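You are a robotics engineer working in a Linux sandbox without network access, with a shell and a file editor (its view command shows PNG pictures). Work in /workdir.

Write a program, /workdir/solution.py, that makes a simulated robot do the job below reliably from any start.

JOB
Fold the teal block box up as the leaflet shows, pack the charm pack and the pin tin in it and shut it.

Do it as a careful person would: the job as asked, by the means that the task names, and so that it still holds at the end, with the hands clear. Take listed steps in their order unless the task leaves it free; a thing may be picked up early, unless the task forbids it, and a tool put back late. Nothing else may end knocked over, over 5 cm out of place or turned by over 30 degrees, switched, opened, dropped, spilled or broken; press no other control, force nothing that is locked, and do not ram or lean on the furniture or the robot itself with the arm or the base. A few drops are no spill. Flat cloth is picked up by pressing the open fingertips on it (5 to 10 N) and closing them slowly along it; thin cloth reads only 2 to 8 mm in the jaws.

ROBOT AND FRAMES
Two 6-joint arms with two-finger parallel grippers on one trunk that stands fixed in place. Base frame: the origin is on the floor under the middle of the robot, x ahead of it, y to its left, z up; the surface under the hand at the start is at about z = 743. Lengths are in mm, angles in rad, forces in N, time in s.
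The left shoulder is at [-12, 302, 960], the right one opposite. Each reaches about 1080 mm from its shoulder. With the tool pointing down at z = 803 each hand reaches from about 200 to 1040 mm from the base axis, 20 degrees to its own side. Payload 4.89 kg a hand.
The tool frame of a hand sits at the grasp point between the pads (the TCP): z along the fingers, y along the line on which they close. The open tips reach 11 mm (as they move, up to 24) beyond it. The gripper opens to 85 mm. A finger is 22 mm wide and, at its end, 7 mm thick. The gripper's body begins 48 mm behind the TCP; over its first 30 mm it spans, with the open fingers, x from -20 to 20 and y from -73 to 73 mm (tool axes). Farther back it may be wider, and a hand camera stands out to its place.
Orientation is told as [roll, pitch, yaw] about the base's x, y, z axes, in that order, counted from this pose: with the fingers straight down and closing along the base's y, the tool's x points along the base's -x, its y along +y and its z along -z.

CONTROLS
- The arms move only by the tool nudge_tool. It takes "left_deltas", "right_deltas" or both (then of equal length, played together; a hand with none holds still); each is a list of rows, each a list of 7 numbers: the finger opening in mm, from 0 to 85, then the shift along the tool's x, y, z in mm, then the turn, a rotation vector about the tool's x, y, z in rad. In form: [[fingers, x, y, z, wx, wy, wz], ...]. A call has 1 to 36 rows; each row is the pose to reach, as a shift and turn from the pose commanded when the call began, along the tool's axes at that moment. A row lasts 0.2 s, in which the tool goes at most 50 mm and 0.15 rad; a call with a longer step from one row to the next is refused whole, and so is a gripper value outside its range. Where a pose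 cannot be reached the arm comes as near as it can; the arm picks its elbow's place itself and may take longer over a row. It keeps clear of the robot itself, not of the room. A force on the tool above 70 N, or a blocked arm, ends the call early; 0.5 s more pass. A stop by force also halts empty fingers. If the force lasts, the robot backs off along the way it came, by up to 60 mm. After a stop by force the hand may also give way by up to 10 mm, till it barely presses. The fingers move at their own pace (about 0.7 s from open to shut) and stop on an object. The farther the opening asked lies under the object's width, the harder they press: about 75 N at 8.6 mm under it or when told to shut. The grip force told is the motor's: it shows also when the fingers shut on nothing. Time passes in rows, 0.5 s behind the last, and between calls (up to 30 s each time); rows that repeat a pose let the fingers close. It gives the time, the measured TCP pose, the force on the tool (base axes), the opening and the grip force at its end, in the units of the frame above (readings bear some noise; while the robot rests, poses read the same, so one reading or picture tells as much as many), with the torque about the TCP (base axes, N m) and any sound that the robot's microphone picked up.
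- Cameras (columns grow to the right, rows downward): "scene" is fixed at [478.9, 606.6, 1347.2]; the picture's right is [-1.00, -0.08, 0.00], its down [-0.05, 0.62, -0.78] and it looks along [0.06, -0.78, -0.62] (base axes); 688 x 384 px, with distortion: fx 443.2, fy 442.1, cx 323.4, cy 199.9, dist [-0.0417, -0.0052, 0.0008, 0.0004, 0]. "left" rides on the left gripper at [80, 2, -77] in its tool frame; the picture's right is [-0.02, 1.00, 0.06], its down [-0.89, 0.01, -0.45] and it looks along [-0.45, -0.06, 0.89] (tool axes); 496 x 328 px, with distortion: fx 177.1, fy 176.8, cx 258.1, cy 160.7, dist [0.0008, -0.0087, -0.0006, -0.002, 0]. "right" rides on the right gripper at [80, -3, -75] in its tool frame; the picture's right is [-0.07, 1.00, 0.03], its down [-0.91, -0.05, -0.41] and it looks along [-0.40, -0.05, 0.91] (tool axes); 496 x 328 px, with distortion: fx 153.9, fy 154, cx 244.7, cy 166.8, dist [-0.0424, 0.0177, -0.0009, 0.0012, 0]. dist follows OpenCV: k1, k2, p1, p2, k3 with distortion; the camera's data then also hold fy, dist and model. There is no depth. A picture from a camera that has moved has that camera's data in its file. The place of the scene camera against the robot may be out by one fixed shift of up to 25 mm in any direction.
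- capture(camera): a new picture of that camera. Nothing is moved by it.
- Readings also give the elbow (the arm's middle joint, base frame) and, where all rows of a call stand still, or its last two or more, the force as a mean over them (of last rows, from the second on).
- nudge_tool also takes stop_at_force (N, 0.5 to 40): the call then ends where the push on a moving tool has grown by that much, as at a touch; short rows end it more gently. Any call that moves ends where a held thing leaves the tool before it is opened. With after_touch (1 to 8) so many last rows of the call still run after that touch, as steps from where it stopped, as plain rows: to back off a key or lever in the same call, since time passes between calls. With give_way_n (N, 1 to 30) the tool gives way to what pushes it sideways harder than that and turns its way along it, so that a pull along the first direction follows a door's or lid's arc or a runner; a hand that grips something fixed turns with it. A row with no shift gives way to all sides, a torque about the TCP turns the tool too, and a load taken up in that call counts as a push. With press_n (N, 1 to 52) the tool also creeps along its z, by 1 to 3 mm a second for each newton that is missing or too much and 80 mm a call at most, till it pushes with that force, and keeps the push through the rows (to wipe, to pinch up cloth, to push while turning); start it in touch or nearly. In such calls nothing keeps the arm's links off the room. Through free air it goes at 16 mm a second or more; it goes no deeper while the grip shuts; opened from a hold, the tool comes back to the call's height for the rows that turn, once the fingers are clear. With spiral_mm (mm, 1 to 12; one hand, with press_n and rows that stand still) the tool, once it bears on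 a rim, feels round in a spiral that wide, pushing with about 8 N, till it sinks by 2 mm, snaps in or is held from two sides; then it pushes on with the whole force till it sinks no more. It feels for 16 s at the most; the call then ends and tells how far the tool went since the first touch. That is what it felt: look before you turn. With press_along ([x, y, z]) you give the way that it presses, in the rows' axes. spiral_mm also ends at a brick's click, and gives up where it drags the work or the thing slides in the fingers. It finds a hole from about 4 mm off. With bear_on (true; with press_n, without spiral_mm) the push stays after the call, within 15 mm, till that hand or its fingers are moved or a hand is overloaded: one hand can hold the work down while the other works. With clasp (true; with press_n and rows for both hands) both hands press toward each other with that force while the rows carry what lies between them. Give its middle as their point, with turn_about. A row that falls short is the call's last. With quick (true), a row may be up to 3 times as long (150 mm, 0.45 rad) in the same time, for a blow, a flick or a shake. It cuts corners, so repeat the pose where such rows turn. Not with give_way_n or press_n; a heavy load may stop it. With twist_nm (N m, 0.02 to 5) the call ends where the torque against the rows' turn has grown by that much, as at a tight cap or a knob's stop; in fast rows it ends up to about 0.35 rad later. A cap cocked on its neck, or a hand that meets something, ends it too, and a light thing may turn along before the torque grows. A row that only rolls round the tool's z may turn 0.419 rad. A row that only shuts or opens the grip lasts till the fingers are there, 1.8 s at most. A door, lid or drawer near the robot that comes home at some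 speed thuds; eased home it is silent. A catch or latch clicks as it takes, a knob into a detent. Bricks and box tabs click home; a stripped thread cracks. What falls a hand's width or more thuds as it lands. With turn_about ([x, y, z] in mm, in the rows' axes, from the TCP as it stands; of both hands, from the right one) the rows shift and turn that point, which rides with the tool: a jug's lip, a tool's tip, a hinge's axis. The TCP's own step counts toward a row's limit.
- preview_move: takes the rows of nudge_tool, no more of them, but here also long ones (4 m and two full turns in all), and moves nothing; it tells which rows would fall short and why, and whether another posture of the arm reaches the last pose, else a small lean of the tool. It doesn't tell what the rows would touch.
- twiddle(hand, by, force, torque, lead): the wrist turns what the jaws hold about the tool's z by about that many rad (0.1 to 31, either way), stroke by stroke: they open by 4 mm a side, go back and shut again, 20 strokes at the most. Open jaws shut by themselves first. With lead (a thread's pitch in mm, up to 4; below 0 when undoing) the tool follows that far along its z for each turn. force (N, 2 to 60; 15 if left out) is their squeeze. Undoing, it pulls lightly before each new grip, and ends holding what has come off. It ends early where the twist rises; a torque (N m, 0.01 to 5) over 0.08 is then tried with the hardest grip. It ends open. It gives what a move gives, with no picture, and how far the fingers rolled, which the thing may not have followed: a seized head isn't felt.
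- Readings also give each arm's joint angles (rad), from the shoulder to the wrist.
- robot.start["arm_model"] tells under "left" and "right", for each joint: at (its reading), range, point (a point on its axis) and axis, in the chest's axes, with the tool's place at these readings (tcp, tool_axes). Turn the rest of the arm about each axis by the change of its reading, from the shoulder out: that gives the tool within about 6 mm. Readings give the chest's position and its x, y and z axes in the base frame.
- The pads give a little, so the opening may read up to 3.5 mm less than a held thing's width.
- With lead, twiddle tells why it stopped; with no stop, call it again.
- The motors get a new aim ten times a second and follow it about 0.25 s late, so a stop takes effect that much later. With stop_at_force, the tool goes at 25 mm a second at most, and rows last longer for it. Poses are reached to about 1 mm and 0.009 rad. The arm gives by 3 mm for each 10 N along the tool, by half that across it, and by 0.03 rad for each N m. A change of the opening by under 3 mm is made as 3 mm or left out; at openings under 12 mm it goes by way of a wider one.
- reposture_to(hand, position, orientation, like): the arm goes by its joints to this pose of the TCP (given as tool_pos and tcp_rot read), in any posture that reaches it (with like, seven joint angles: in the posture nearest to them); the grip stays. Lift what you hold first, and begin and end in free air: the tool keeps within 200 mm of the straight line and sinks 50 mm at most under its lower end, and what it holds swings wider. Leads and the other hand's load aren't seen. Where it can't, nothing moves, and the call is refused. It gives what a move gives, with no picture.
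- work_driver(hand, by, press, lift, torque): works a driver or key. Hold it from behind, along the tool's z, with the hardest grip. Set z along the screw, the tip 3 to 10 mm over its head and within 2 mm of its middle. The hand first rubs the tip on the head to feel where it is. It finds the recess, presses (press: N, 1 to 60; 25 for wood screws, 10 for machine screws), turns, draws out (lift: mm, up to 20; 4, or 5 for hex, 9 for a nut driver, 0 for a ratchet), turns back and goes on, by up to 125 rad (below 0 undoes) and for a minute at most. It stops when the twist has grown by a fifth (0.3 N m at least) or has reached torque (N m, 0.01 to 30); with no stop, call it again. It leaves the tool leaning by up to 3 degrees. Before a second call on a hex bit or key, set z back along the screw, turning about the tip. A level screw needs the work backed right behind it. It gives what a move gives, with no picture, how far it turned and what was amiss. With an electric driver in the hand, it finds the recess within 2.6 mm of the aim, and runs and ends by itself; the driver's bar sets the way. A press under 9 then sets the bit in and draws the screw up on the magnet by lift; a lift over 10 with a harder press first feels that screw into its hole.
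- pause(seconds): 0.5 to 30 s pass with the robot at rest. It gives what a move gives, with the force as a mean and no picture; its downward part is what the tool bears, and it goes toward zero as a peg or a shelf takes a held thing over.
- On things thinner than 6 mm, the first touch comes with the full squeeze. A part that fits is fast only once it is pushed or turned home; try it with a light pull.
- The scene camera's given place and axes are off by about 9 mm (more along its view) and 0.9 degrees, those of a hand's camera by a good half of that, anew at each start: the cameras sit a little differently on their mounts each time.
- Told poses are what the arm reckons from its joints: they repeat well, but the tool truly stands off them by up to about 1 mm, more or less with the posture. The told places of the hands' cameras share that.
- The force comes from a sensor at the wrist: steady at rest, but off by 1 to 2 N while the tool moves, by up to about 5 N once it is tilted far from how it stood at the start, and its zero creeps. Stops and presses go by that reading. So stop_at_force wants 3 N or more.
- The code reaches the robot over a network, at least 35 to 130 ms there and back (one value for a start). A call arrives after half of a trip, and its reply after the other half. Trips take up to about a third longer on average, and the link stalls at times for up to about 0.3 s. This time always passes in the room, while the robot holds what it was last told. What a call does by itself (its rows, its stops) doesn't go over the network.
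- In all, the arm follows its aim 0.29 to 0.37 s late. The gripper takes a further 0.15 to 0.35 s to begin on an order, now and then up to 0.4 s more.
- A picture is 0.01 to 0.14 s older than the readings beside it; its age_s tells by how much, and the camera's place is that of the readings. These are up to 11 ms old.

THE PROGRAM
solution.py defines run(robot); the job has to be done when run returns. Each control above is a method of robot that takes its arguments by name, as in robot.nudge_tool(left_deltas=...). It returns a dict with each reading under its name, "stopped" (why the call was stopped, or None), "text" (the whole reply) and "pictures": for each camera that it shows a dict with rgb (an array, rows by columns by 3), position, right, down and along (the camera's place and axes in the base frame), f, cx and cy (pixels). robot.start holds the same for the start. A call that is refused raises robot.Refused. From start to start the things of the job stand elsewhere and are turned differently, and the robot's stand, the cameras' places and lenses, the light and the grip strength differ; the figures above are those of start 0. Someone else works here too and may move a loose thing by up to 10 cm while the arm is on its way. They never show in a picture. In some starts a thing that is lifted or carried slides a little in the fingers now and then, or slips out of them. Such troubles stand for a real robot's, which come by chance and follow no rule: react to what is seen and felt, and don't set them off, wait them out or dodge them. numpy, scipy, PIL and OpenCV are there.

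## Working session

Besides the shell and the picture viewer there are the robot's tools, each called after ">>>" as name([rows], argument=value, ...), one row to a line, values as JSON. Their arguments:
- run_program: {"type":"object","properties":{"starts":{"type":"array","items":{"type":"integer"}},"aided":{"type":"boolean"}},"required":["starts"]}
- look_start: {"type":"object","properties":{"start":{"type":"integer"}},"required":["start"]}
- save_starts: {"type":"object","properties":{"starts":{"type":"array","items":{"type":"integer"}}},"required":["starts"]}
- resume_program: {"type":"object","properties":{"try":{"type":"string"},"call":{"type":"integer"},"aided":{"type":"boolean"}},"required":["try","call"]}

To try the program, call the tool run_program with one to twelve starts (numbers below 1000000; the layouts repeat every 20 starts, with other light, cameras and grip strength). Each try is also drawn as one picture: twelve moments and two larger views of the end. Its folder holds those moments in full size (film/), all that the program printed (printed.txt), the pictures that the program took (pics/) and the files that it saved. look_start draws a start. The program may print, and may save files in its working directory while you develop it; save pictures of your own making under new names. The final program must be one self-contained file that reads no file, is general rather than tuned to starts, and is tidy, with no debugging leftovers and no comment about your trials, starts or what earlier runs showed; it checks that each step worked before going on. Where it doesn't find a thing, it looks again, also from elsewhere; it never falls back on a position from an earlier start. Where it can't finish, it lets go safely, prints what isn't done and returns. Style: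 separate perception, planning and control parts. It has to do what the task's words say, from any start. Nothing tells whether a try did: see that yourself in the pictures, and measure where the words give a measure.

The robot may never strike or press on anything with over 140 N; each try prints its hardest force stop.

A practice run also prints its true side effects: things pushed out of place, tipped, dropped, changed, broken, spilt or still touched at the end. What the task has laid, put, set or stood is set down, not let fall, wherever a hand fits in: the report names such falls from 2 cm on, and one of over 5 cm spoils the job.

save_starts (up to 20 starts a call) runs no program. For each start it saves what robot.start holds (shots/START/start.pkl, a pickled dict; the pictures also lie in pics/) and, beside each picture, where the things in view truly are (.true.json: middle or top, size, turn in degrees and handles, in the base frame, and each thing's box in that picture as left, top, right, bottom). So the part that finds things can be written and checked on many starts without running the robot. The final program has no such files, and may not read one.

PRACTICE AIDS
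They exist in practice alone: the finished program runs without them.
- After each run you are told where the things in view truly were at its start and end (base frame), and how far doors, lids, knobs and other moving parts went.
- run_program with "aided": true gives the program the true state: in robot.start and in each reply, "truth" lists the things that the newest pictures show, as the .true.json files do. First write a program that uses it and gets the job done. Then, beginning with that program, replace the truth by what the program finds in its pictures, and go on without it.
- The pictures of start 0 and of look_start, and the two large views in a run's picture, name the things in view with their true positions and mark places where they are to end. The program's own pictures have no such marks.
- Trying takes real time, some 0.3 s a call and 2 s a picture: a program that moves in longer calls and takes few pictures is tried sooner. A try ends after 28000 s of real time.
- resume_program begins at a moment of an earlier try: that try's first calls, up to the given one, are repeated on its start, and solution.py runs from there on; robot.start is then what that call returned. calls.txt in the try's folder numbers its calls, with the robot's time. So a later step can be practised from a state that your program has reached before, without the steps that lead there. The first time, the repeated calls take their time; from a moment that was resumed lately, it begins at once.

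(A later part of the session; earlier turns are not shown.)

```bash
cd /workdir && cat src/e_control.py src/a_geom.py && cat dev/lg.sh dev/dbg.py
```

```text
# ---------------------------------------------------------------------------------- control

class Rig:
    """Moves the arms, and reads their senses and the cameras."""

    ROWS, ROW_TURN = 36, 0.14
    GIVE = 0.3    # mm for each newton from the side

    def __init__(self, robot):
        self.robot, self.reply = robot, robot.start
        self.arms = {hand: Arm(robot.start, hand) for hand in HANDS}
        self.aims = {hand: self.pose(hand) for hand in HANDS}
        self.mounts = TOLD_MOUNTS
        self.sounds = ''

    def pose(self, hand):
        return read_pose(self.reply, hand)

    def force(self, hand):
        return vec(self.reply[hand + '_force'])

    def views(self, pictures=None):
        pictures = pictures or {name: self.robot.capture(camera=name)['pictures'][name] for name in CAMERAS}
        return [View(name, picture, self.mounts.values[CAMERAS.index(name)],
                     np.vstack([self.arms[hand].balls(self.pose(hand), hand != name) for hand in HANDS]))
                for name, picture in pictures.items()]

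    def resync(self, hand):
        """Takes the measured pose for the commanded one, as after a stop or once a hand is free."""
        self.aims[hand] = self.pose(hand)._replace(width=self.aims[hand].width)

    def row(self, hand, pose):
        start = self.aims[hand]
        return vec(pose.width, (pose.origin - start.origin) @ start.axes, turn_between(start.axes, pose.axes)).tolist()

    def play(self, tracks, **options):
        """Plays tracks of equal length, a pose to a row. Gives why they were stopped, or None."""
        for first in range(0, min(map(len, tracks.values())), self.ROWS):
            parts = {hand: track[first:first + self.ROWS] for hand, track in tracks.items()}
            rows = {hand + '_deltas': [self.row(hand, pose) for pose in part] for hand, part in parts.items()}
            try:
                self.reply = self.robot.nudge_tool(**rows, **options)
            except self.robot.Refused as refusal:
                raise StepFailed(f'a move was refused: {refusal}')
            self.sounds += self.reply.get('heard') or ''
            self.aims.update({hand: part[-1] for hand, part in parts.items()})
            if self.reply['stopped']:
                for hand in parts:
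                    self.resync(hand)
                return self.reply['stopped']
        return None

    def lines(self, paths, step):
        """Tracks of straight lines through paths of equal length, at most step to a row."""
        tracks = {hand: [self.aims[hand]] for hand in paths}
        for goals in zip(*paths.values()):
            legs = [(track, track[-1], goal.origin - track[-1].origin, turn_between(track[-1].axes, goal.axes), goal.width)
                    for track, goal in zip(tracks.values(), goals)]
            count = 1 + int(max(max(np.linalg.norm(shift) / step, np.linalg.norm(twist) / self.ROW_TURN)
                                for _, _, shift, twist, _ in legs))
            for track, start, shift, twist, width in legs:
                track += [Pose(start.origin + share * shift, start.axes @ turn(np.degrees(share * twist)), width)
                          for share in np.arange(1, count + 1) / count]
        return {hand: track[1:] for hand, track in tracks.items()}

    def move_hands(self, paths, step=45.0):
        stopped = self.play(self.lines(paths, step))
        if stopped:
            raise StepFailed(stopped)

    def move(self, hand, poses, step=40.0):
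        self.move_hands({hand: poses}, step)

    def feel(self, hand, poses, force, step=5.0):
        """Moves slowly till the push on the hand has grown by force. Gives whether it has."""
        return bool(self.play(self.lines({hand: poses}, step), stop_at_force=force))

    def press_down(self, hand, force, shift=0.0, **options):
        down = (-UP @ self.aims[hand].axes).tolist()
        self.play({hand: [shifted(self.aims[hand], shift)] * 4}, press_n=force, press_along=down, **options)
        self.resync(hand)

    def bear_down(self, hand, force):
        """Presses straight down and stays so. Gives the force that the hand has taken up."""
        free = self.force(hand)
        self.press_down(hand, force, bear_on=True)
        self.press_down(hand, force, (self.force(hand) - free) * (self.GIVE, self.GIVE, 0), bear_on=True)
        return (self.force(hand) - free)[2]

    def rise(self, hand, by):
        self.move(hand, [shifted(self.aims[hand], UP * by)] * 2)
        self.resync(hand)

    def set_width(self, hand, width):
        """Opens or shuts the fingers; card that gives way between them may cut a call short."""
        for _ in range(3):
            if not self.play({hand: [self.aims[hand]._replace(width=width)]}):
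                break

    def grip_lightly(self, hand, size):
        """Shuts the fingers in small steps till they press on a thing of about this size."""
        for width in np.arange(size + 7, size - 18, -3.05):
            self.set_width(hand, width)
            if self.is_gripping(hand, 12):
                break

    def set_down(self, hand, depth):
        """Lowers what a hand holds till it touches, and lets go of it."""
        self.feel(hand, [shifted(self.aims[hand], -UP * depth)], 4, step=3)
        self.set_width(hand, min(OPEN, self.pose(hand).width + 13))

    def is_gripping(self, hand, force=4):
        return self.reply[hand + '_grip_force'] > force and self.reply[hand + '_width'] > 1.5


"""Folds the teal block box, packs the charm pack and the pin tin into it and shuts it.

One hand pins the card to the board while the other folds. Card springs back by about half,
so panels that must stand by themselves are creased far beyond a right angle; the lid's flap is
left springy, because its friction is what keeps the lid shut.

Parts: geometry, models of the box and the arms, perception, planning, control, the job.
Lengths are in mm, forces in N, and angles in degrees except those of the arm's joints.
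"""
from collections import namedtuple
from contextlib import suppress
from functools import cached_property, partial
from itertools import product

import cv2
import numpy as np
from scipy.linalg import block_diag
from scipy.spatial.distance import cdist
from scipy.spatial.transform import Rotation

HANDS = ('left', 'right')
CAMERAS = HANDS + ('scene',)
OTHER = {'left': 'right', 'right': 'left'}


class StepFailed(Exception):
    """A step of the job could not be done."""


# ---------------------------------------------------------------------------------- geometry

UP = np.array([0.0, 0.0, 1.0])


def sin(degrees):
    return np.sin(np.radians(degrees))


def cos(degrees):
    return np.cos(np.radians(degrees))


def vec(*parts):
    return np.hstack(parts).astype(float)


def unit(v):
    return v / np.linalg.norm(v, axis=-1, keepdims=True)


def turn(degrees):
    """The rotation matrix of a rotation vector."""
    return cv2.Rodrigues(np.radians(np.asarray(degrees, float)))[0]


def turn_between(a, b):
    """The rotation vector (rad, in the axes of a) that takes the axes a to the axes b."""
    return Rotation.from_matrix(a.T @ b).as_rotvec()


class Frame(namedtuple('Frame', 'origin axes')):
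    """A rigid placement; calling it maps its own coordinates to its parent's."""

    def __call__(self, points):
        return self.origin + np.asarray(points, float) @ self.axes.T

    def local(self, points):
        return (np.asarray(points, float) - self.origin) @ self.axes

    def then(self, child):
        return Frame(self(child.origin), self.axes @ child.axes)


SQUARE = np.array([(1.0, 1.0), (1.0, -1.0), (-1.0, -1.0), (-1.0, 1.0)])
CIRCLE = np.array([(cos(angle), sin(angle)) for angle in range(0, 360, 15)])


#!/bin/bash
# lg.sh [run prefix] [from step] [to step]
d=$(ls -d /workdir/runs/$1* | tail -1); awk -v a=${2:-0} -v b=${3:-99} '/^STEP/{s=$2} s>=a&&s<=b' $d/log.txt | sed -E 's/ +/ /g; s/\[ /[/g; s/ \]/]/g; s/ lag[0-4]\.[0-9]//g; s/row [0-9]+ \((left|right) hand\): //' | python3 -c "
import sys,re
for l in sys.stdin:
    if re.match(r' \d+ t',l): l=re.sub(r'\[[^\]]*\]',lambda m:'['+' '.join(str(round(float(x))) for x in m.group(0)[1:-1].split())+']',l); l=re.sub(r' F \[-?[01] -?[01] -?[01]\]','',l); l=re.sub(r' t\d+','',l,count=1)
    print(l.rstrip()[:170])"


# ======== development wrapper
import pickle, base64, time as _time, traceback
np.set_printoptions(suppress=True, precision=1, linewidth=200)
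_NAMES = {'front': 'front wall', 'top': 'wall top', 'inner': 'inner wall', 'back': 'back wall', 'lid': 'lid', 'flap': 'lid flap'}
for _su, _s in ((-1, 'left'), (1, 'right')):
    _NAMES['side', _su] = _s + ' side'; _NAMES['wing', _su] = _s + ' lid wing'
    _NAMES['ear', _su, 1] = _s + ' back ear'; _NAMES['ear', _su, -1] = _s + ' front ear'
_LOG = []
def log(*a): _LOG.append(' '.join(str(x) for x in a))
def _things(rep):
    t = rep.get('truth') or []
    if isinstance(t, dict):
        return {x['name']: x for v in t.values() for x in (v['things'] if isinstance(v, dict) else v if isinstance(v, list) else [])}
    return {x['name']: x for x in t}
def _short(n): return ''.join(w[0] for w in n.split())
def _angles(T): return {k: T['teal block box ' + n]['now'] for k, n in _NAMES.items() if 'now' in T.get('teal block box ' + n, {})}
def _true_place(T):
    piv = {'back wall': (0, 86.5), 'front wall': (0, -86.5), 'left side': (-81.5, 0), 'right side': (81.5, 0)}
    A = [(0, 0)]; b = T['teal block box']; B = [b['centre'][:2]]
    for n, uv in piv.items():
        if 'teal block box ' + n in T: A.append(uv); B.append(T['teal block box ' + n]['pivot'][:2])
    A = np.array(A, float); B = np.array(B); a = A - A.mean(0); c = B - B.mean(0)
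    th = np.degrees(np.arctan2((a[:, 0] * c[:, 1] - a[:, 1] * c[:, 0]).sum(), (a * c).sum()))
    return vec(B.mean(0) - turn(UP * th)[:2, :2] @ A.mean(0), b['foot_top_z'][0]), th
class Spy:
    def __init__(s, robot, first):
        s.r = robot; s.start = robot.start; s.Refused = robot.Refused; s.n = first; s.T = _things(robot.start); s.job = None; s.prev = {}
    def capture(s, **k):
        s.n += 1; r = s.r.capture(**k); s.T = _things(r) or s.T; return r
    def pause(s, **k):
        s.n += 1; return s.r.pause(**k)
    def nudge_tool(s, **k):
        s.n += 1; r = s.r.nudge_tool(**k); s.T = _things(r); j = s.job; fr = j.box.frame(); o = []
        for h in HANDS:
            if h + '_deltas' in k:
                row = k[h + '_deltas'][-1]; a = j.rig.aims[h]; p = read_pose(r, h)
                o += [h[0] + str(len(k[h + '_deltas'])), fr.local(tip_of(p)), 'lag%.1f' % np.linalg.norm(a.origin + a.axes @ row[1:4] - p.origin), 'F', vec(r[h + '_force']) @ fr.axes] + (['w%.1f/%.0f g%.0f' % (p.width, row[0], r[h + '_grip_force'])] if p.width > 1 else [])
        A = _angles(s.T); ch = ['%s=%.0f' % (_short(_NAMES[n]), a) for n, a in A.items() if abs(a - s.prev.get(n, 0)) > 1.5]
        s.prev.update({n: a for n, a in A.items() if abs(a - s.prev.get(n, 0)) > 1.5}); tilt = s.T.get('teal block box', {}).get('tilt') or 0
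        log('  ', s.n, 't%.0f' % r['time_s'], *o, *ch, 'tilt%s' % tilt if tilt > 1 else '', r.get('heard') or '', (r['stopped'] or '').replace('the force on the tool changed by as much as was asked', 'FELT;').split(';')[0][11:90])
        return r
def _report(job, tag):
    T = job.rig.robot.T; b = job.box; o = [tag]
    if 'teal block box' in T:
        p, th = _true_place(T); o += ['err', -b.frame().local(p), '%.1f' % ((b['yaw'] - th + 180) % 360 - 180)]
    else: o += [b.frame().origin, '%.1f' % b['yaw']]
    A = _angles(T)
    o += ['%s %.0f%s' % (_short(n), b[k], '/%.0f' % A[k] if k in A else '') for k, n in _NAMES.items() if (abs(b[k] - A[k]) > 3 if k in A else b[k] and not A)]
    for k, it in job.planner.items.items():
        if k.name in T and 'item' in tag: o += [k.name[:3], it.foot[:2] - T[k.name]['centre'][:2]]
    log(*o)
_track = track_box
def track_box(views, box, *a, **k):
    t = _time.process_time(); f = _track(views, box, *a, **k); log('   match %.2f cpu %.1f' % (f.match, _time.process_time() - t)); return f
_observe = Job.observe
def _obs(self, *a, **k):
    _SEEN.append((self.rig.robot.n, dict(self.box), a, {x: y for x, y in self.rig.reply.items() if x not in ('pictures', 'truth', 'text')}, tuple(self.rig.mounts)))
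    try: return _observe(self, *a, **k)
    finally: _report(self, '   OBS %d' % self.rig.robot.n); _TRUE[self.rig.robot.n] = self.rig.robot.T
Job.observe = _obs; _SEEN = []; _TRUE = {}
def _dump(j):
    return dict(box=dict(j.box), board=tuple(j.planner.board), items=[(k.name, it.foot, it.yaw) for k, it in j.planner.items.items()], pinning=j.pinning, packed=[k.name for k in j.packed], mounts=tuple(j.rig.mounts), aims={h: tuple(p) for h, p in j.rig.aims.items()},
                start={k: j.rig.robot.start[k] for k in ('arm_model', 'chest position')})
def run(robot):
    st = pickle.loads(base64.b64decode(RESUME)) if RESUME else None
    spy = Spy(robot, st['call'] if st else 0)
    if st: spy.start = {**st['start'], **robot.start}
    job = spy.job = Job(spy); states = {}
    if st:
        job.box = Box({'on_lid': False, **st['box']}); job.packed = [k for k in (PACK, TIN) if k.name in st.get('packed', ())]; job.planner.board = Frame(*st['board']); job.pinning = st['pinning']; job.rig.mounts = Mounts(*st['mounts']); job.rig.aims = {h: Pose(*p) for h, p in st['aims'].items()}
        for n, f, y in st['items']: k = PACK if n == PACK.name else TIN; job.planner.items[k] = Item(k, f, y)
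        if st.get('sync'): job.rig.aims = {h: job.rig.pose(h)._replace(width=job.rig.pose(h).width * (job.rig.pose(h).width > 4)) for h in HANDS}
    done = []; t0 = _time.time()
    try:
        for i, (name, step) in enumerate(job.steps()):
            if st and i < st['step']: continue
            if i and CHECKPOINTS:
                job.rig.reply = spy.pause(seconds=0.5); states[i] = dict(_dump(job), call=spy.n, step=i)
            if i > LAST: break
            log('STEP', i, name, 'call', spy.n)
            def logged(step=step):
                try: return step()
                except StepFailed as e: log('FAILED', e); print('step', i, 'failed:', str(e)[:100]); raise
            reason = attempt(job, logged); _report(job, 'END item' if i in (0, 12, 13) else 'END')
            if reason: print('GAVE UP', name); break
        else: print('ALL DONE')
    except Exception: print(traceback.format_exc()[-900:])
    finally:
        print('t=%.0f calls=%d real=%.0f' % (job.rig.reply['time_s'], spy.n, _time.time() - t0))
        open('log.txt', 'w').write('\n'.join(_LOG) + '\n'); pickle.dump(dict(states=states, seen=_SEEN, true=_TRUE, start=_dump(job)['start']), open('states.pkl', 'wb'))
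_look = Job.look_for
def _lk(self, kind, *a):
    it = _look(self, kind, *a); T = self.rig.robot.T.get(kind.name)
    log('   ITEM', kind.name, *([self.box.frame().local(it.foot), 'err', it.foot[:2] - T['centre'][:2], (it.yaw - T['yaw'] + 45) % 90 - 45] if it and T else [it and it.foot])); return it
Job.look_for = _lk
```

>>> run_program(starts=[0,7,8,9], aided=true)

```text
start 0: the program ran to its end; ended at 296 s after 191 calls; force stops 2, the hardest at 85 N; side effects: none; picture: runs/045_start0/film.png
truly, at the start (base frame, mm): teal block box middle [526.0, -116.0, 753.0], turned 12.0 degrees; charm pack middle [606.0, -469.0, 762.0], turned 94.0 degrees; teal block box inside top [526.0, -115.0, 755.0], turned 12.0 degrees; pin tin middle [431.0, -453.0, 764.0], turned 31.0 degrees; teal block box back wall middle [503.0, -5.0, 753.0], turned to -0.0 degrees (shut 90.0, open 0.0); teal block box right back ear middle [608.0, 16.0, 753.0], turned to 0.0 degrees (shut 90.0, open 0.0); teal block box right side middle [632.0, -94.0, 753.0], turned to -0.0 degrees (shut 90.0, open 0.0); purple-edged project board middle [527.0, -112.0, 747.0], turned -97.0 degrees; teal block box left back ear middle [397.0, -29.0, 753.0], turned to 0.0 degrees (shut 90.0, open 0.0); teal block box lid middle [480.0, 100.0, 753.0], turned to -0.0 degrees (shut 90.0, open 0.0); teal block box right lid wing middle [575.0, 124.0, 753.0], turned to 0.0 degrees (shut 90.0, open 0.0); teal block box left side middle [420.0, -139.0, 753.0], turned to 0.0 degrees (shut 90.0, open 0.0); teal block box front wall middle [550.0, -227.0, 753.0], turned to -0.0 degrees (shut 90.0, open 0.0); teal block box right front ear middle [655.0, -204.0, 753.0], turned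 to -0.0 degrees (shut 90.0, open 0.0); teal block box wall top middle [556.0, -256.0, 753.0], turned to -0.0 degrees (shut 90.0, open 0.0); teal block box left lid wing middle [384.0, 83.0, 753.0], turned to 0.0 degrees (shut 90.0, open 0.0)
truly, at the end (base frame, mm): teal block box middle [509.0, -22.0, 753.0], turned 10.0 degrees; charm pack middle [606.0, -469.0, 762.0], turned 94.0 degrees; teal block box inside top [508.0, -20.0, 755.0], turned 10.0 degrees; pin tin middle [431.0, -453.0, 764.0], turned 31.0 degrees; teal block box inner wall middle [526.0, -119.0, 816.0], turned to 69.8 degrees (shut 90.0, open 0.0); teal block box wall top middle [529.0, -140.0, 799.0], turned to 24.9 degrees (shut 90.0, open 0.0); teal block box front wall middle [526.0, -123.0, 774.0], turned to 52.5 degrees (shut 90.0, open 0.0); teal block box left front ear middle [471.0, -114.0, 781.0], turned to 88.5 degrees (shut 90.0, open 0.0); teal block box right front ear middle [576.0, -95.0, 781.0], turned to 89.1 degrees (shut 90.0, open 0.0); teal block box right side middle [590.0, -7.0, 780.0], turned to 87.2 degrees (shut 90.0, open 0.0); teal block box right back ear middle [548.0, 66.0, 781.0], turned to 96.8 degrees (shut 90.0, open 0.0); teal block box left back ear middle [442.0, 51.0, 781.0], turned to 90.5 degrees (shut 90.0, open 0.0); teal block box left side middle [428.0, -36.0, 780.0], turned to 88.1 degrees (shut 90.0, open 0.0); purple-edged project board middle [527.0, -112.0, 747.0], turned -97.0 degrees; teal block box back wall middle [489.0, 90.0, 753.0], turned to -0.0 degrees (shut 90.0, open 0.0); teal block box lid middle [471.0, 196.0, 753.0], turned to 0.0 degrees (shut 90.0, open 0.0)
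truly, parts that move: teal block box back wall turns from 90 (shut) to 0 (open) degrees: -0 at the start, -0 to 2 on the way, -0 at the end; teal block box right back ear turns from 90 (shut) to 0 (open) degrees: 0 at the start, -78.9 to 167.5 on the way, 96.8 at the end; teal block box right side turns from 90 (shut) to 0 (open) degrees: -0 at the start, -0 to 161.9 on the way, 87.2 at the end; teal block box left back ear turns from 90 (shut) to 0 (open) degrees: 0 at the start, -78.8 to 167.2 on the way, 90.5 at the end; teal block box lid turns from 90 (shut) to 0 (open) degrees: -0 at the start, -0.9 to 0.1 on the way, 0 at the end; teal block box right lid wing turns from 90 (shut) to 0 (open) degrees: 0 at the start, 0 to 0 on the way, -0 at the end; teal block box left side turns from 90 (shut) to 0 (open) degrees: 0 at the start, 0 to 162.1 on the way, 88.1 at the end; teal block box front wall turns from 90 (shut) to 0 (open) degrees: -0 at the start, -0 to 91.8 on the way, 52.5 at the end
step 7 failed: the front wall does not stay up
step 7 failed: stopped in row 5 (right hand): the force on the tool passed its limit at 75 N (the readings are from
step 7 failed: stopped in row 6 (right hand): the force on the tool passed its limit at 85 N (the readings are from
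GAVE UP roll the front wall over and lock it
t=296 calls=191 real=485

start 7: the program ran to its end; ended at 648 s after 419 calls; force stops 1, the hardest at 70 N; side effects: none; picture: runs/045_start7/film.png
truly, at the start (base frame, mm): teal block box middle [703.0, 215.0, 745.0], turned 55.0 degrees; charm pack middle [824.0, -142.0, 754.0], turned -31.0 degrees; teal block box inside top [702.0, 216.0, 746.0], turned 55.0 degrees; pin tin middle [969.0, 2.0, 756.0], turned 8.0 degrees; teal block box back wall middle [610.0, 279.0, 745.0], turned to -0.0 degrees (shut 90.0, open 0.0); teal block box left back ear middle [549.0, 190.0, 745.0], turned to 0.0 degrees (shut 90.0, open 0.0); teal block box lid middle [521.0, 341.0, 745.0], turned to 0.0 degrees (shut 90.0, open 0.0); teal block box right back ear middle [672.0, 368.0, 745.0], turned to 0.0 degrees (shut 90.0, open 0.0); purple-edged project board middle [700.0, 218.0, 739.0], turned -51.0 degrees; teal block box left lid wing middle [463.0, 263.0, 745.0], turned to 0.0 degrees (shut 90.0, open 0.0); teal block box right lid wing middle [574.0, 423.0, 745.0], turned to 0.0 degrees (shut 90.0, open 0.0); teal block box left side middle [641.0, 126.0, 745.0], turned to -0.0 degrees (shut 90.0, open 0.0); teal block box right side middle [765.0, 304.0, 745.0], turned to -0.0 degrees (shut 90.0, open 0.0); teal block box lid flap middle [437.0, 400.0, 745.0], turned to 0.0 degrees (shut 90.0, open 0.0); teal block box front wall middle [796.0, 150.0, 745.0], turned to -0.0 degrees (shut 90.0, open 0.0); teal block box left front ear middle [734.0, 62.0, 745.0], turned to -0.0 degrees (shut 90.0, open 0.0)
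truly, at the end (base frame, mm): teal block box middle [745.0, 169.0, 745.0], turned 29.0 degrees; charm pack middle [739.0, 172.0, 757.0], turned -50.0 degrees; teal block box inside top [744.0, 171.0, 746.0], turned 29.0 degrees; pin tin middle [776.0, 131.0, 759.0], turned -11.0 degrees; teal block box lid middle [698.0, 252.0, 865.0], turned to 55.1 degrees (shut 90.0, open 0.0); teal block box lid flap middle [708.0, 236.0, 964.0], turned to -30.1 degrees (shut 90.0, open 0.0); teal block box wall top middle [786.0, 97.0, 798.0], turned to 89.2 degrees (shut 90.0, open 0.0); teal block box left lid wing middle [644.0, 198.0, 862.0], turned to 96.6 degrees (shut 90.0, open 0.0); teal block box front wall middle [788.0, 94.0, 771.0], turned to 89.5 degrees (shut 90.0, open 0.0); teal block box inner wall middle [784.0, 100.0, 772.0], turned to 90.0 degrees (shut 90.0, open 0.0); teal block box right lid wing middle [774.0, 271.0, 862.0], turned to 96.7 degrees (shut 90.0, open 0.0); teal block box back wall middle [695.0, 259.0, 766.0], turned to 51.9 degrees (shut 90.0, open 0.0); teal block box left back ear middle [659.0, 217.0, 770.0], turned to 89.0 degrees (shut 90.0, open 0.0); teal block box left side middle [675.0, 130.0, 771.0], turned to 91.4 degrees (shut 90.0, open 0.0); teal block box right back ear middle [749.0, 267.0, 770.0], turned to 89.2 degrees (shut 90.0, open 0.0); teal block box right side middle [816.0, 209.0, 771.0], turned to 91.4 degrees (shut 90.0, open 0.0)
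truly, parts that move: teal block box back wall turns from 90 (shut) to 0 (open) degrees: -0 at the start, -0 to 90.5 on the way, 51.9 at the end; teal block box left back ear turns from 90 (shut) to 0 (open) degrees: 0 at the start, -78.9 to 167.7 on the way, 89 at the end; teal block box lid turns from 90 (shut) to 0 (open) degrees: 0 at the start, -1.6 to 92.2 on the way, 55.1 at the end; teal block box right back ear turns from 90 (shut) to 0 (open) degrees: 0 at the start, -78.8 to 168.2 on the way, 89.2 at the end; teal block box left lid wing turns from 90 (shut) to 0 (open) degrees: 0 at the start, 0 to 172 on the way, 96.6 at the end; teal block box right lid wing turns from 90 (shut) to 0 (open) degrees: 0 at the start, 0 to 172 on the way, 96.7 at the end; teal block box left side turns from 90 (shut) to 0 (open) degrees: -0 at the start, -0 to 162 on the way, 91.4 at the end; teal block box right side turns from 90 (shut) to 0 (open) degrees: -0 at the start, -0 to 162 on the way, 91.4 at the end
step 9 failed: stopped in row 1 (left hand): the force on the tool passed its limit at 70 N (the readings are from 
step 14 failed: the lid does not stay down
step 14 failed: the lid does not stay down
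step 14 failed: the lid does not stay down
GAVE UP shut the box
t=648 calls=419 real=1055

start 8: the program ran to its end; ended at 273 s after 178 calls; force stops 3, the hardest at 81 N; side effects: none; picture: runs/045_start8/film.png
truly, at the start (base frame, mm): teal block box middle [666.0, 201.0, 756.0], turned -165.0 degrees; charm pack middle [910.0, -82.0, 764.0], turned 135.0 degrees; teal block box inside top [666.0, 200.0, 757.0], turned -165.0 degrees; pin tin middle [915.0, -184.0, 763.0], turned -139.0 degrees; teal block box left front ear middle [740.0, 338.0, 756.0], turned to -0.0 degrees (shut 90.0, open 0.0); teal block box wall top middle [628.0, 340.0, 756.0], turned to 0.0 degrees (shut 90.0, open 0.0); teal block box front wall middle [636.0, 311.0, 756.0], turned to -0.0 degrees (shut 90.0, open 0.0); teal block box inner wall middle [620.0, 368.0, 756.0], turned to 0.0 degrees (shut 90.0, open 0.0); teal block box lid flap middle [751.0, -112.0, 756.0], turned to 0.0 degrees (shut 90.0, open 0.0); teal block box left side middle [770.0, 230.0, 756.0], turned to -0.0 degrees (shut 90.0, open 0.0); teal block box right lid wing middle [630.0, -41.0, 756.0], turned to 0.0 degrees (shut 90.0, open 0.0); teal block box right front ear middle [532.0, 282.0, 756.0], turned to -0.0 degrees (shut 90.0, open 0.0); teal block box lid middle [724.0, -12.0, 756.0], turned to 0.0 degrees (shut 90.0, open 0.0); teal block box right side middle [561.0, 173.0, 756.0], turned to -0.0 degrees (shut 90.0, open 0.0); block box leaflet middle [960.0, 308.0, 878.0], turned -54.0 degrees; purple-edged project board middle [697.0, 138.0, 750.0], turned -57.0 degrees
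truly, at the end (base frame, mm): teal block box middle [677.0, 184.0, 756.0], turned -166.0 degrees; charm pack middle [911.0, -82.0, 764.0], turned 135.0 degrees; teal block box inside top [677.0, 182.0, 757.0], turned -166.0 degrees; teal block box inner wall middle [649.0, 294.0, 828.0], turned to 57.4 degrees (shut 90.0, open 0.0); teal block box wall top middle [647.0, 302.0, 801.0], turned to 2.8 degrees (shut 90.0, open 0.0); teal block box front wall middle [651.0, 284.0, 777.0], turned to 52.1 degrees (shut 90.0, open 0.0); teal block box left front ear middle [709.0, 279.0, 785.0], turned to 89.2 degrees (shut 90.0, open 0.0); teal block box right front ear middle [604.0, 252.0, 784.0], turned to 89.5 degrees (shut 90.0, open 0.0); teal block box left back ear middle [750.0, 116.0, 785.0], turned to 87.9 degrees (shut 90.0, open 0.0); teal block box right back ear middle [645.0, 90.0, 784.0], turned to 88.6 degrees (shut 90.0, open 0.0); purple-edged project board middle [699.0, 138.0, 750.0], turned -57.0 degrees; teal block box right side middle [596.0, 164.0, 783.0], turned to 87.6 degrees (shut 90.0, open 0.0); teal block box left side middle [758.0, 205.0, 783.0], turned to 84.8 degrees (shut 90.0, open 0.0); teal block box back wall middle [704.0, 74.0, 756.0], turned to 0.0 degrees (shut 90.0, open 0.0); teal block box lid middle [731.0, -30.0, 756.0], turned to -0.0 degrees (shut 90.0, open 0.0); teal block box left lid wing middle [826.0, -10.0, 756.0], turned to 0.0 degrees (shut 90.0, open 0.0)
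truly, parts that move: teal block box left front ear turns from 90 (shut) to 0 (open) degrees: -0 at the start, -78.9 to 168 on the way, 89.2 at the end; teal block box wall top turns from 90 (shut) to 0 (open) degrees: 0 at the start, 0 to 15 on the way, 2.8 at the end; teal block box front wall turns from 90 (shut) to 0 (open) degrees: -0 at the start, -0 to 92.3 on the way, 52.1 at the end; teal block box inner wall turns from 90 (shut) to 0 (open) degrees: 0 at the start, 0 to 106 on the way, 57.4 at the end; teal block box lid flap turns from 90 (shut) to 0 (open) degrees: 0 at the start, 0 to 0 on the way, 0 at the end; teal block box left side turns from 90 (shut) to 0 (open) degrees: -0 at the start, -0 to 161.6 on the way, 84.8 at the end; teal block box right lid wing turns from 90 (shut) to 0 (open) degrees: 0 at the start, 0 to 0 on the way, 0 at the end; teal block box right front ear turns from 90 (shut) to 0 (open) degrees: -0 at the start, -78.9 to 168.5 on the way, 89.5 at the end
step 7 failed: stopped in row 11 (left hand): the force on the tool passed its limit at 81 N (the readings are from
step 7 failed: stopped in row 3 (right hand): the force on the tool passed its limit at 70 N (the readings are from
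step 7 failed: stopped in row 4 (right hand): the force on the tool passed its limit at 70 N (the readings are from
GAVE UP roll the front wall over and lock it
t=273 calls=178 real=475

start 9: the program ran to its end; ended at 369 s after 264 calls; force stops 0; side effects: none; picture: runs/045_start9/film.png
truly, at the start (base frame, mm): teal block box middle [453.0, -29.0, 744.0], turned 19.0 degrees; charm pack middle [458.0, -380.0, 753.0], turned 66.0 degrees; teal block box inside top [453.0, -27.0, 746.0], turned 19.0 degrees; pin tin middle [341.0, -382.0, 755.0], turned 85.0 degrees; teal block box right side middle [556.0, 6.0, 744.0], turned to -0.0 degrees (shut 90.0, open 0.0); teal block box right back ear middle [520.0, 113.0, 744.0], turned to 0.0 degrees (shut 90.0, open 0.0); purple-edged project board middle [455.0, -23.0, 738.0], turned -90.0 degrees; teal block box right front ear middle [592.0, -101.0, 744.0], turned to -0.0 degrees (shut 90.0, open 0.0); teal block box back wall middle [417.0, 79.0, 744.0], turned to -0.0 degrees (shut 90.0, open 0.0); block box leaflet middle [779.0, -118.0, 866.0], turned -95.0 degrees; teal block box front wall middle [489.0, -136.0, 744.0], turned to -0.0 degrees (shut 90.0, open 0.0); teal block box right lid wing middle [474.0, 215.0, 744.0], turned to 0.0 degrees (shut 90.0, open 0.0); teal block box wall top middle [499.0, -164.0, 744.0], turned to -0.0 degrees (shut 90.0, open 0.0); teal block box lid middle [382.0, 181.0, 744.0], turned to -0.0 degrees (shut 90.0, open 0.0); teal block box left side middle [351.0, -63.0, 744.0], turned to -0.0 degrees (shut 90.0, open 0.0); teal block box inner wall middle [508.0, -192.0, 744.0], turned to -0.0 degrees (shut 90.0, open 0.0)
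truly, at the end (base frame, mm): teal block box middle [457.0, -28.0, 744.0], turned 18.0 degrees; charm pack middle [459.0, -380.0, 753.0], turned 66.0 degrees; teal block box inside top [457.0, -27.0, 746.0], turned 18.0 degrees; teal block box right back ear middle [481.0, 67.0, 771.0], turned to 89.5 degrees (shut 90.0, open 0.0); teal block box left back ear middle [382.0, 34.0, 771.0], turned to 91.5 degrees (shut 90.0, open 0.0); teal block box inner wall middle [509.0, -186.0, 763.0], turned to 39.3 degrees (shut 90.0, open 0.0); teal block box back wall middle [422.0, 80.0, 744.0], turned to 0.5 degrees (shut 90.0, open 0.0); teal block box right side middle [535.0, -3.0, 771.0], turned to 89.4 degrees (shut 90.0, open 0.0); purple-edged project board middle [456.0, -23.0, 738.0], turned -90.0 degrees; teal block box left side middle [379.0, -54.0, 771.0], turned to 89.0 degrees (shut 90.0, open 0.0); teal block box wall top middle [502.0, -164.0, 745.0], turned to 1.3 degrees (shut 90.0, open 0.0); teal block box front wall middle [492.0, -136.0, 745.0], turned to 0.8 degrees (shut 90.0, open 0.0); teal block box right front ear middle [533.0, -92.0, 771.0], turned to 88.6 degrees (shut 90.0, open 0.0); teal block box left front ear middle [433.0, -123.0, 771.0], turned to 91.5 degrees (shut 90.0, open 0.0); teal block box lid middle [389.0, 182.0, 744.0], turned to -0.7 degrees (shut 90.0, open 0.0); teal block box right lid wing middle [480.0, 216.0, 744.0], turned to -0.0 degrees (shut 90.0, open 0.0)
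truly, parts that move: teal block box right side turns from 90 (shut) to 0 (open) degrees: -0 at the start, -0 to 161.9 on the way, 89.4 at the end; teal block box right back ear turns from 90 (shut) to 0 (open) degrees: 0 at the start, -78.9 to 168.2 on the way, 89.5 at the end; teal block box right front ear turns from 90 (shut) to 0 (open) degrees: -0 at the start, -78.9 to 166.7 on the way, 88.6 at the end; teal block box back wall turns from 90 (shut) to 0 (open) degrees: -0 at the start, -0 to 0.6 on the way, 0.5 at the end; teal block box front wall turns from 90 (shut) to 0 (open) degrees: -0 at the start, -0.1 to 7.6 on the way, 0.8 at the end; teal block box right lid wing turns from 90 (shut) to 0 (open) degrees: 0 at the start, 0 to 0 on the way, -0 at the end; teal block box wall top turns from 90 (shut) to 0 (open) degrees: -0 at the start, -1.1 to 15 on the way, 1.3 at the end; teal block box lid turns from 90 (shut) to 0 (open) degrees: -0 at the start, -0.7 to -0 on the way, -0.7 at the end
step 7 failed: the front wall does not stay up
step 7 failed: the edge of the card does not come up
step 7 failed: the edge of the card does not come up
GAVE UP roll the front wall over and lock it
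t=369 calls=264 real=634
```

```bash
cd /workdir && for s in 0 7 8 9; do echo "== $s"; dev/lg.sh 045_start$s 7 7 | head -42; done
```

```text
== 0
STEP 7 roll the front wall over and lock it call 133
 134 l4 [3 16 96] lag21.5
 135 l14 [0 48 109] r14 [0 -210 100]
 match 0.86 cpu 0.2
 OBS 138 err [-2. -0.1 -0.] 0.2 lbe 95/91 rbe 84/97
 139 l5 [0 48 11]
 140 l4 [0 48 7] F [-9 7 42]
 141 l4 [0 48 7] F [-3 0 44]
 142 r5 [0 -211 3]
 143 r8 [0 -210 0] F [1 0 2] FELT
 144 r3 [0 -203 0] F [1 -6 1]
 145 r1 [0 -203 0] F [0 -12 1]
 146 r1 [0 -202 0] F [0 -14 2]
 147 r2 [0 -188 36] lag5.3 F [-1 -12 7] wt=16 iw=27
 148 r1 [0 -214 35] wt=1 iw=8
 149 r15 [0 -220 4]
 150 r17 [0 -85 67] F [-1 -2 7] fw=66 wt=16 iw=80
 151 r7 [1 -83 56] lag7.8 F [-4 -4 19] iw=104
 152 r12 [0 -62 14] lag6.3 F [2 16 -4] fw=91 wt=41 iw=129 lfe=90
 153 r2 [-1 -69 14] lag7.3 F [3 18 -4] wt=56 iw=123
 154 r7 [0 -82 61] fw=41 wt=25 iw=69 lfe=88
 155 r4 [0 -82 38] lag23.5
 156 r3 [0 -82 110]
 match 0.98 cpu 0.2
 OBS 159 err [-0.7 -0.5 -0.] 0.3 wt 38/25 iw 57/70 lbe 95/91 rbe 83/97
FAILED the front wall does not stay up
 160 l4 [-5 50 92] lag19.1
 161 r2 [-1 -81 119]
 162 l14 [0 47 108] r14 [-1 -209 100]
 match 0.79 cpu 0.2
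 OBS 165 err [-2.4 -0.5 -0.] 0.2 wt 38/25 iw 57/70 lbe 95/91 rbe 82/97 rfe 92/89
 166 l5 [0 48 11]
 167 l4 [1 47 6] lag5.1 F [-10 7 42]
 168 l4 [1 47 6] F [-4 0 44]
 169 r15 [-1 -220 5]
 170 r12 [-1 -95 53] F [1 -7 -7] fw=91 bw=2 lfe=94 rfe=94 tilt2
 171 r8 [-1 -92 52] lag10.3 F [-2 -34 4] bw=0 lfe=139 rfe=139
 172 r12 [0 -81 55] lag40.6 fw=75 lfe=100 rfe=101 the force on the tool passed its limit at 75 N (the reading
FAILED stopped in the force on the tool passed its limit at 75 N (the readings are from after the stop); the commanded pose is now the measured one
 173 l4 [3 56 110] lag7.8 fw=56 lfe=88 rfe=89
 174 r3 [0 -82 110] fw=52
 175 l14 [0 48 108] r14 [0 -209 100] F [0 2 0]
== 7
STEP 7 roll the front wall over and lock it call 126
 127 r4 [-3 15 96] lag26.9
 128 r7 [-45 -212 104]
 129 l25 [-30 35 106]
 match 0.94 cpu 0.2
 OBS 132 err [-0.5 0.4 -0.6] 0.4
 133 l5 [-30 35 9]
 134 l4 [-30 35 4] lag5.0 F [-4 8 40]
 135 l4 [-30 35 4] F [-2 2 43]
 136 r5 [-44 -213 8]
 137 r8 [-44 -213 3] FELT
 138 r3 [-45 -207 3] F [-2 -5 2]
 139 r1 [-45 -206 3] F [0 -11 1]
 140 r1 [-45 -205 3] lag5.8 F [1 -14 2]
 141 r2 [-45 -190 40] lag5.5 F [-3 -11 5] wt=17 iw=24
 142 r1 [-45 -218 38] wt=3 iw=7
 143 r14 [-45 -221 5]
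 144 r17 [-45 -87 68] F [0 -5 7] fw=90 wt=19 iw=18 lfe=90
 145 r7 [-45 -82 58] lag8.1 F [-3 0 13] fw=88 wt=82 iw=13
 146 r12 [-45 -61 20] lag6.4 F [-2 13 2] iw=86
 147 r2 [-45 -68 20] lag8.0 F [-3 15 4] fw=90 wt=70 iw=106
 148 r7 [-45 -82 63]
 149 r4 [-45 -82 58] F [-6 2 24]
 150 r3 [-45 -83 96] lag13.9
 151 r7 [-45 -59 19] F [0 0 2]
 152 r4 [-45 -71 19] lag8.6 F [0 19 2] iw=110
 153 r7 [-44 -83 64] wt=74 iw=105
 154 r4 [-44 -82 56] lag6.8 F [-8 4 28] wt=89 iw=90 click, click
 155 r3 [-44 -83 93] lag17.2
 match 0.97 cpu 0.2
 OBS 158 err [-1. 0.1 -0.6] 0.1
END err [-1. 0.1 -0.6] 0.1
== 8
STEP 7 roll the front wall over and lock it call 131
 132 r4 [3 14 95] lag24.3
 133 l14 [1 -209 99] r14 [0 34 108]
 match 0.92 cpu 0.2
 OBS 136 err [-0.4 0.1 0.1] 0.2 lfe 92/89
 137 r5 [0 34 11]
 138 r4 [-1 34 8] F [13 1 39]
 139 r4 [-1 34 8] F [3 -2 43]
 140 l5 [0 -210 3]
 141 l8 [0 -210 0] FELT
 142 l3 [0 -203 0] F [1 -4 1]
 143 l1 [0 -202 0] F [1 -12 4]
 144 l1 [0 -202 0] lag5.3 F [2 -15 4]
 145 l2 [0 -189 34] lag5.9 F [3 -13 7] wt=15 iw=26
 146 l1 [0 -215 35] wt=0 iw=8
 147 l15 [0 -220 4]
 148 l17 [0 -85 65] F [0 -4 4] fw=57 wt=13 iw=92
 149 l7 [0 -81 56] lag7.8 F [4 -1 16] fw=60 iw=106 lfe=91
 150 l12 [-2 -50 53] lag38.9 F [1 0 3] fw=90 wt=10 iw=102 lfe=99 rfe=91 the force on the tool passed its limit at 81 N (the reading
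FAILED stopped in the force on the tool passed its limit at 81 N (the readings are from after the stop); the commanded pose is now the measured one
 151 l3 [-2 -52 110] fw=45 wt=2 iw=57 lfe=89 rfe=89
 152 r4 [-2 35 107]
 153 l14 [0 -209 100] r14 [0 34 108]
 match 0.90 cpu 0.2
 OBS 156 err [-0.5 0.7 0.1] -0.0 wt 47/2 lfe 92/89
 157 r5 [0 34 10] F [1 -2 1]
 158 r4 [1 34 8] F [14 2 39]
 159 r4 [0 34 8] F [5 -2 44]
 160 l15 [1 -220 4]
 161 l12 [1 -96 50] F [-2 -10 -9] fw=91 bw=2 lfe=94 rfe=94 tilt2
 162 l8 [0 -96 50] lag12.9 F [3 -40 8] fw=92 bw=0 lfe=155 rfe=155
 163 l12 [-1 -93 50] lag42.6 fw=89 lfe=103 rfe=103 the force on the tool passed its limit at 70 N (the reading
FAILED stopped in the force on the tool passed its limit at 70 N (the readings are from after the stop); the commanded pose is now the measured one
 164 l3 [-1 -94 110] fw=51 lfe=89 rfe=89
 165 r4 [-1 36 109] F [1 -2 -1]
 166 l14 [0 -209 100] r14 [0 34 108] F [2 -1 0]
 match 0.90 cpu 0.2
 OBS 169 err [-0.3 0.2 0.1] 0.2 wt 40/3 lfe 93/89
 170 r5 [0 34 11]
 171 r4 [0 34 7] F [12 1 39]
 172 r4 [0 34 7] F [4 -4 44]
 173 l15 [0 -221 4]
== 9
STEP 7 roll the front wall over and lock it call 145
 146 l4 [-1 16 100] lag18.9
 147 l14 [0 47 108] r14 [1 -209 100]
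 match 0.86 cpu 0.2
 OBS 150 err [-0.9 -0.2 -0.8] 0.1 lbe 96/92
 151 l5 [0 48 11] F [0 0 2]
 152 l4 [1 48 8] F [-6 5 42]
 153 l4 [1 48 8] F [-2 1 44]
 154 r5 [0 -209 4]
 155 r8 [0 -210 0] FELT
 156 r3 [0 -203 0] F [0 -5 1]
 157 r1 [0 -202 0] F [0 -12 1]
 158 r1 [0 -202 0] F [0 -14 1]
 159 r2 [1 -189 35] F [-3 -14 7] wt=15 iw=26
 160 r1 [1 -214 35] wt=-1 iw=7
 161 r15 [0 -220 3]
 162 r17 [0 -84 63] iw=39
 163 r7 [1 -82 47]
 164 r12 [0 -68 17]
 165 r2 [0 -76 17]
 166 r7 [0 -82 60]
 167 r4 [0 -82 36] lag24.9
 168 r3 [1 -82 109]
 match 0.85 cpu 0.4
 OBS 171 err [-0.6 6.2 -0.8] 0.6 iw 0/39 lbe 96/92
FAILED the front wall does not stay up
 172 l4 [-2 42 94] lag16.3
 173 r2 [0 -88 120]
 174 l14 [0 15 110] r14 [-1 -209 100]
 match 0.85 cpu 0.2
 OBS 177 err [-0.7 0.1 -0.8] 0.1 iw 0/39 lbe 96/92
 178 l5 [0 14 12]
 179 l4 [0 14 10] F [-3 2 41]
 180 l4 [0 14 10] F [-2 -2 43]
 181 r5 [-1 -210 5]
 182 r8 [-2 -210 0] FELT
 183 r3 [0 -202 0] F [0 -2 1]
 184 r1 [0 -199 1] F [-1 -6 4]
 185 r1 [1 -197 0] F [0 -4 2] iw=46
 186 r1 [1 -193 3] F [1 -8 7] iw=51
 187 r2 [1 -180 27] fw=7 wt=5 iw=55
 188 r1 [1 -216 34] fw=1 wt=1 iw=39
```

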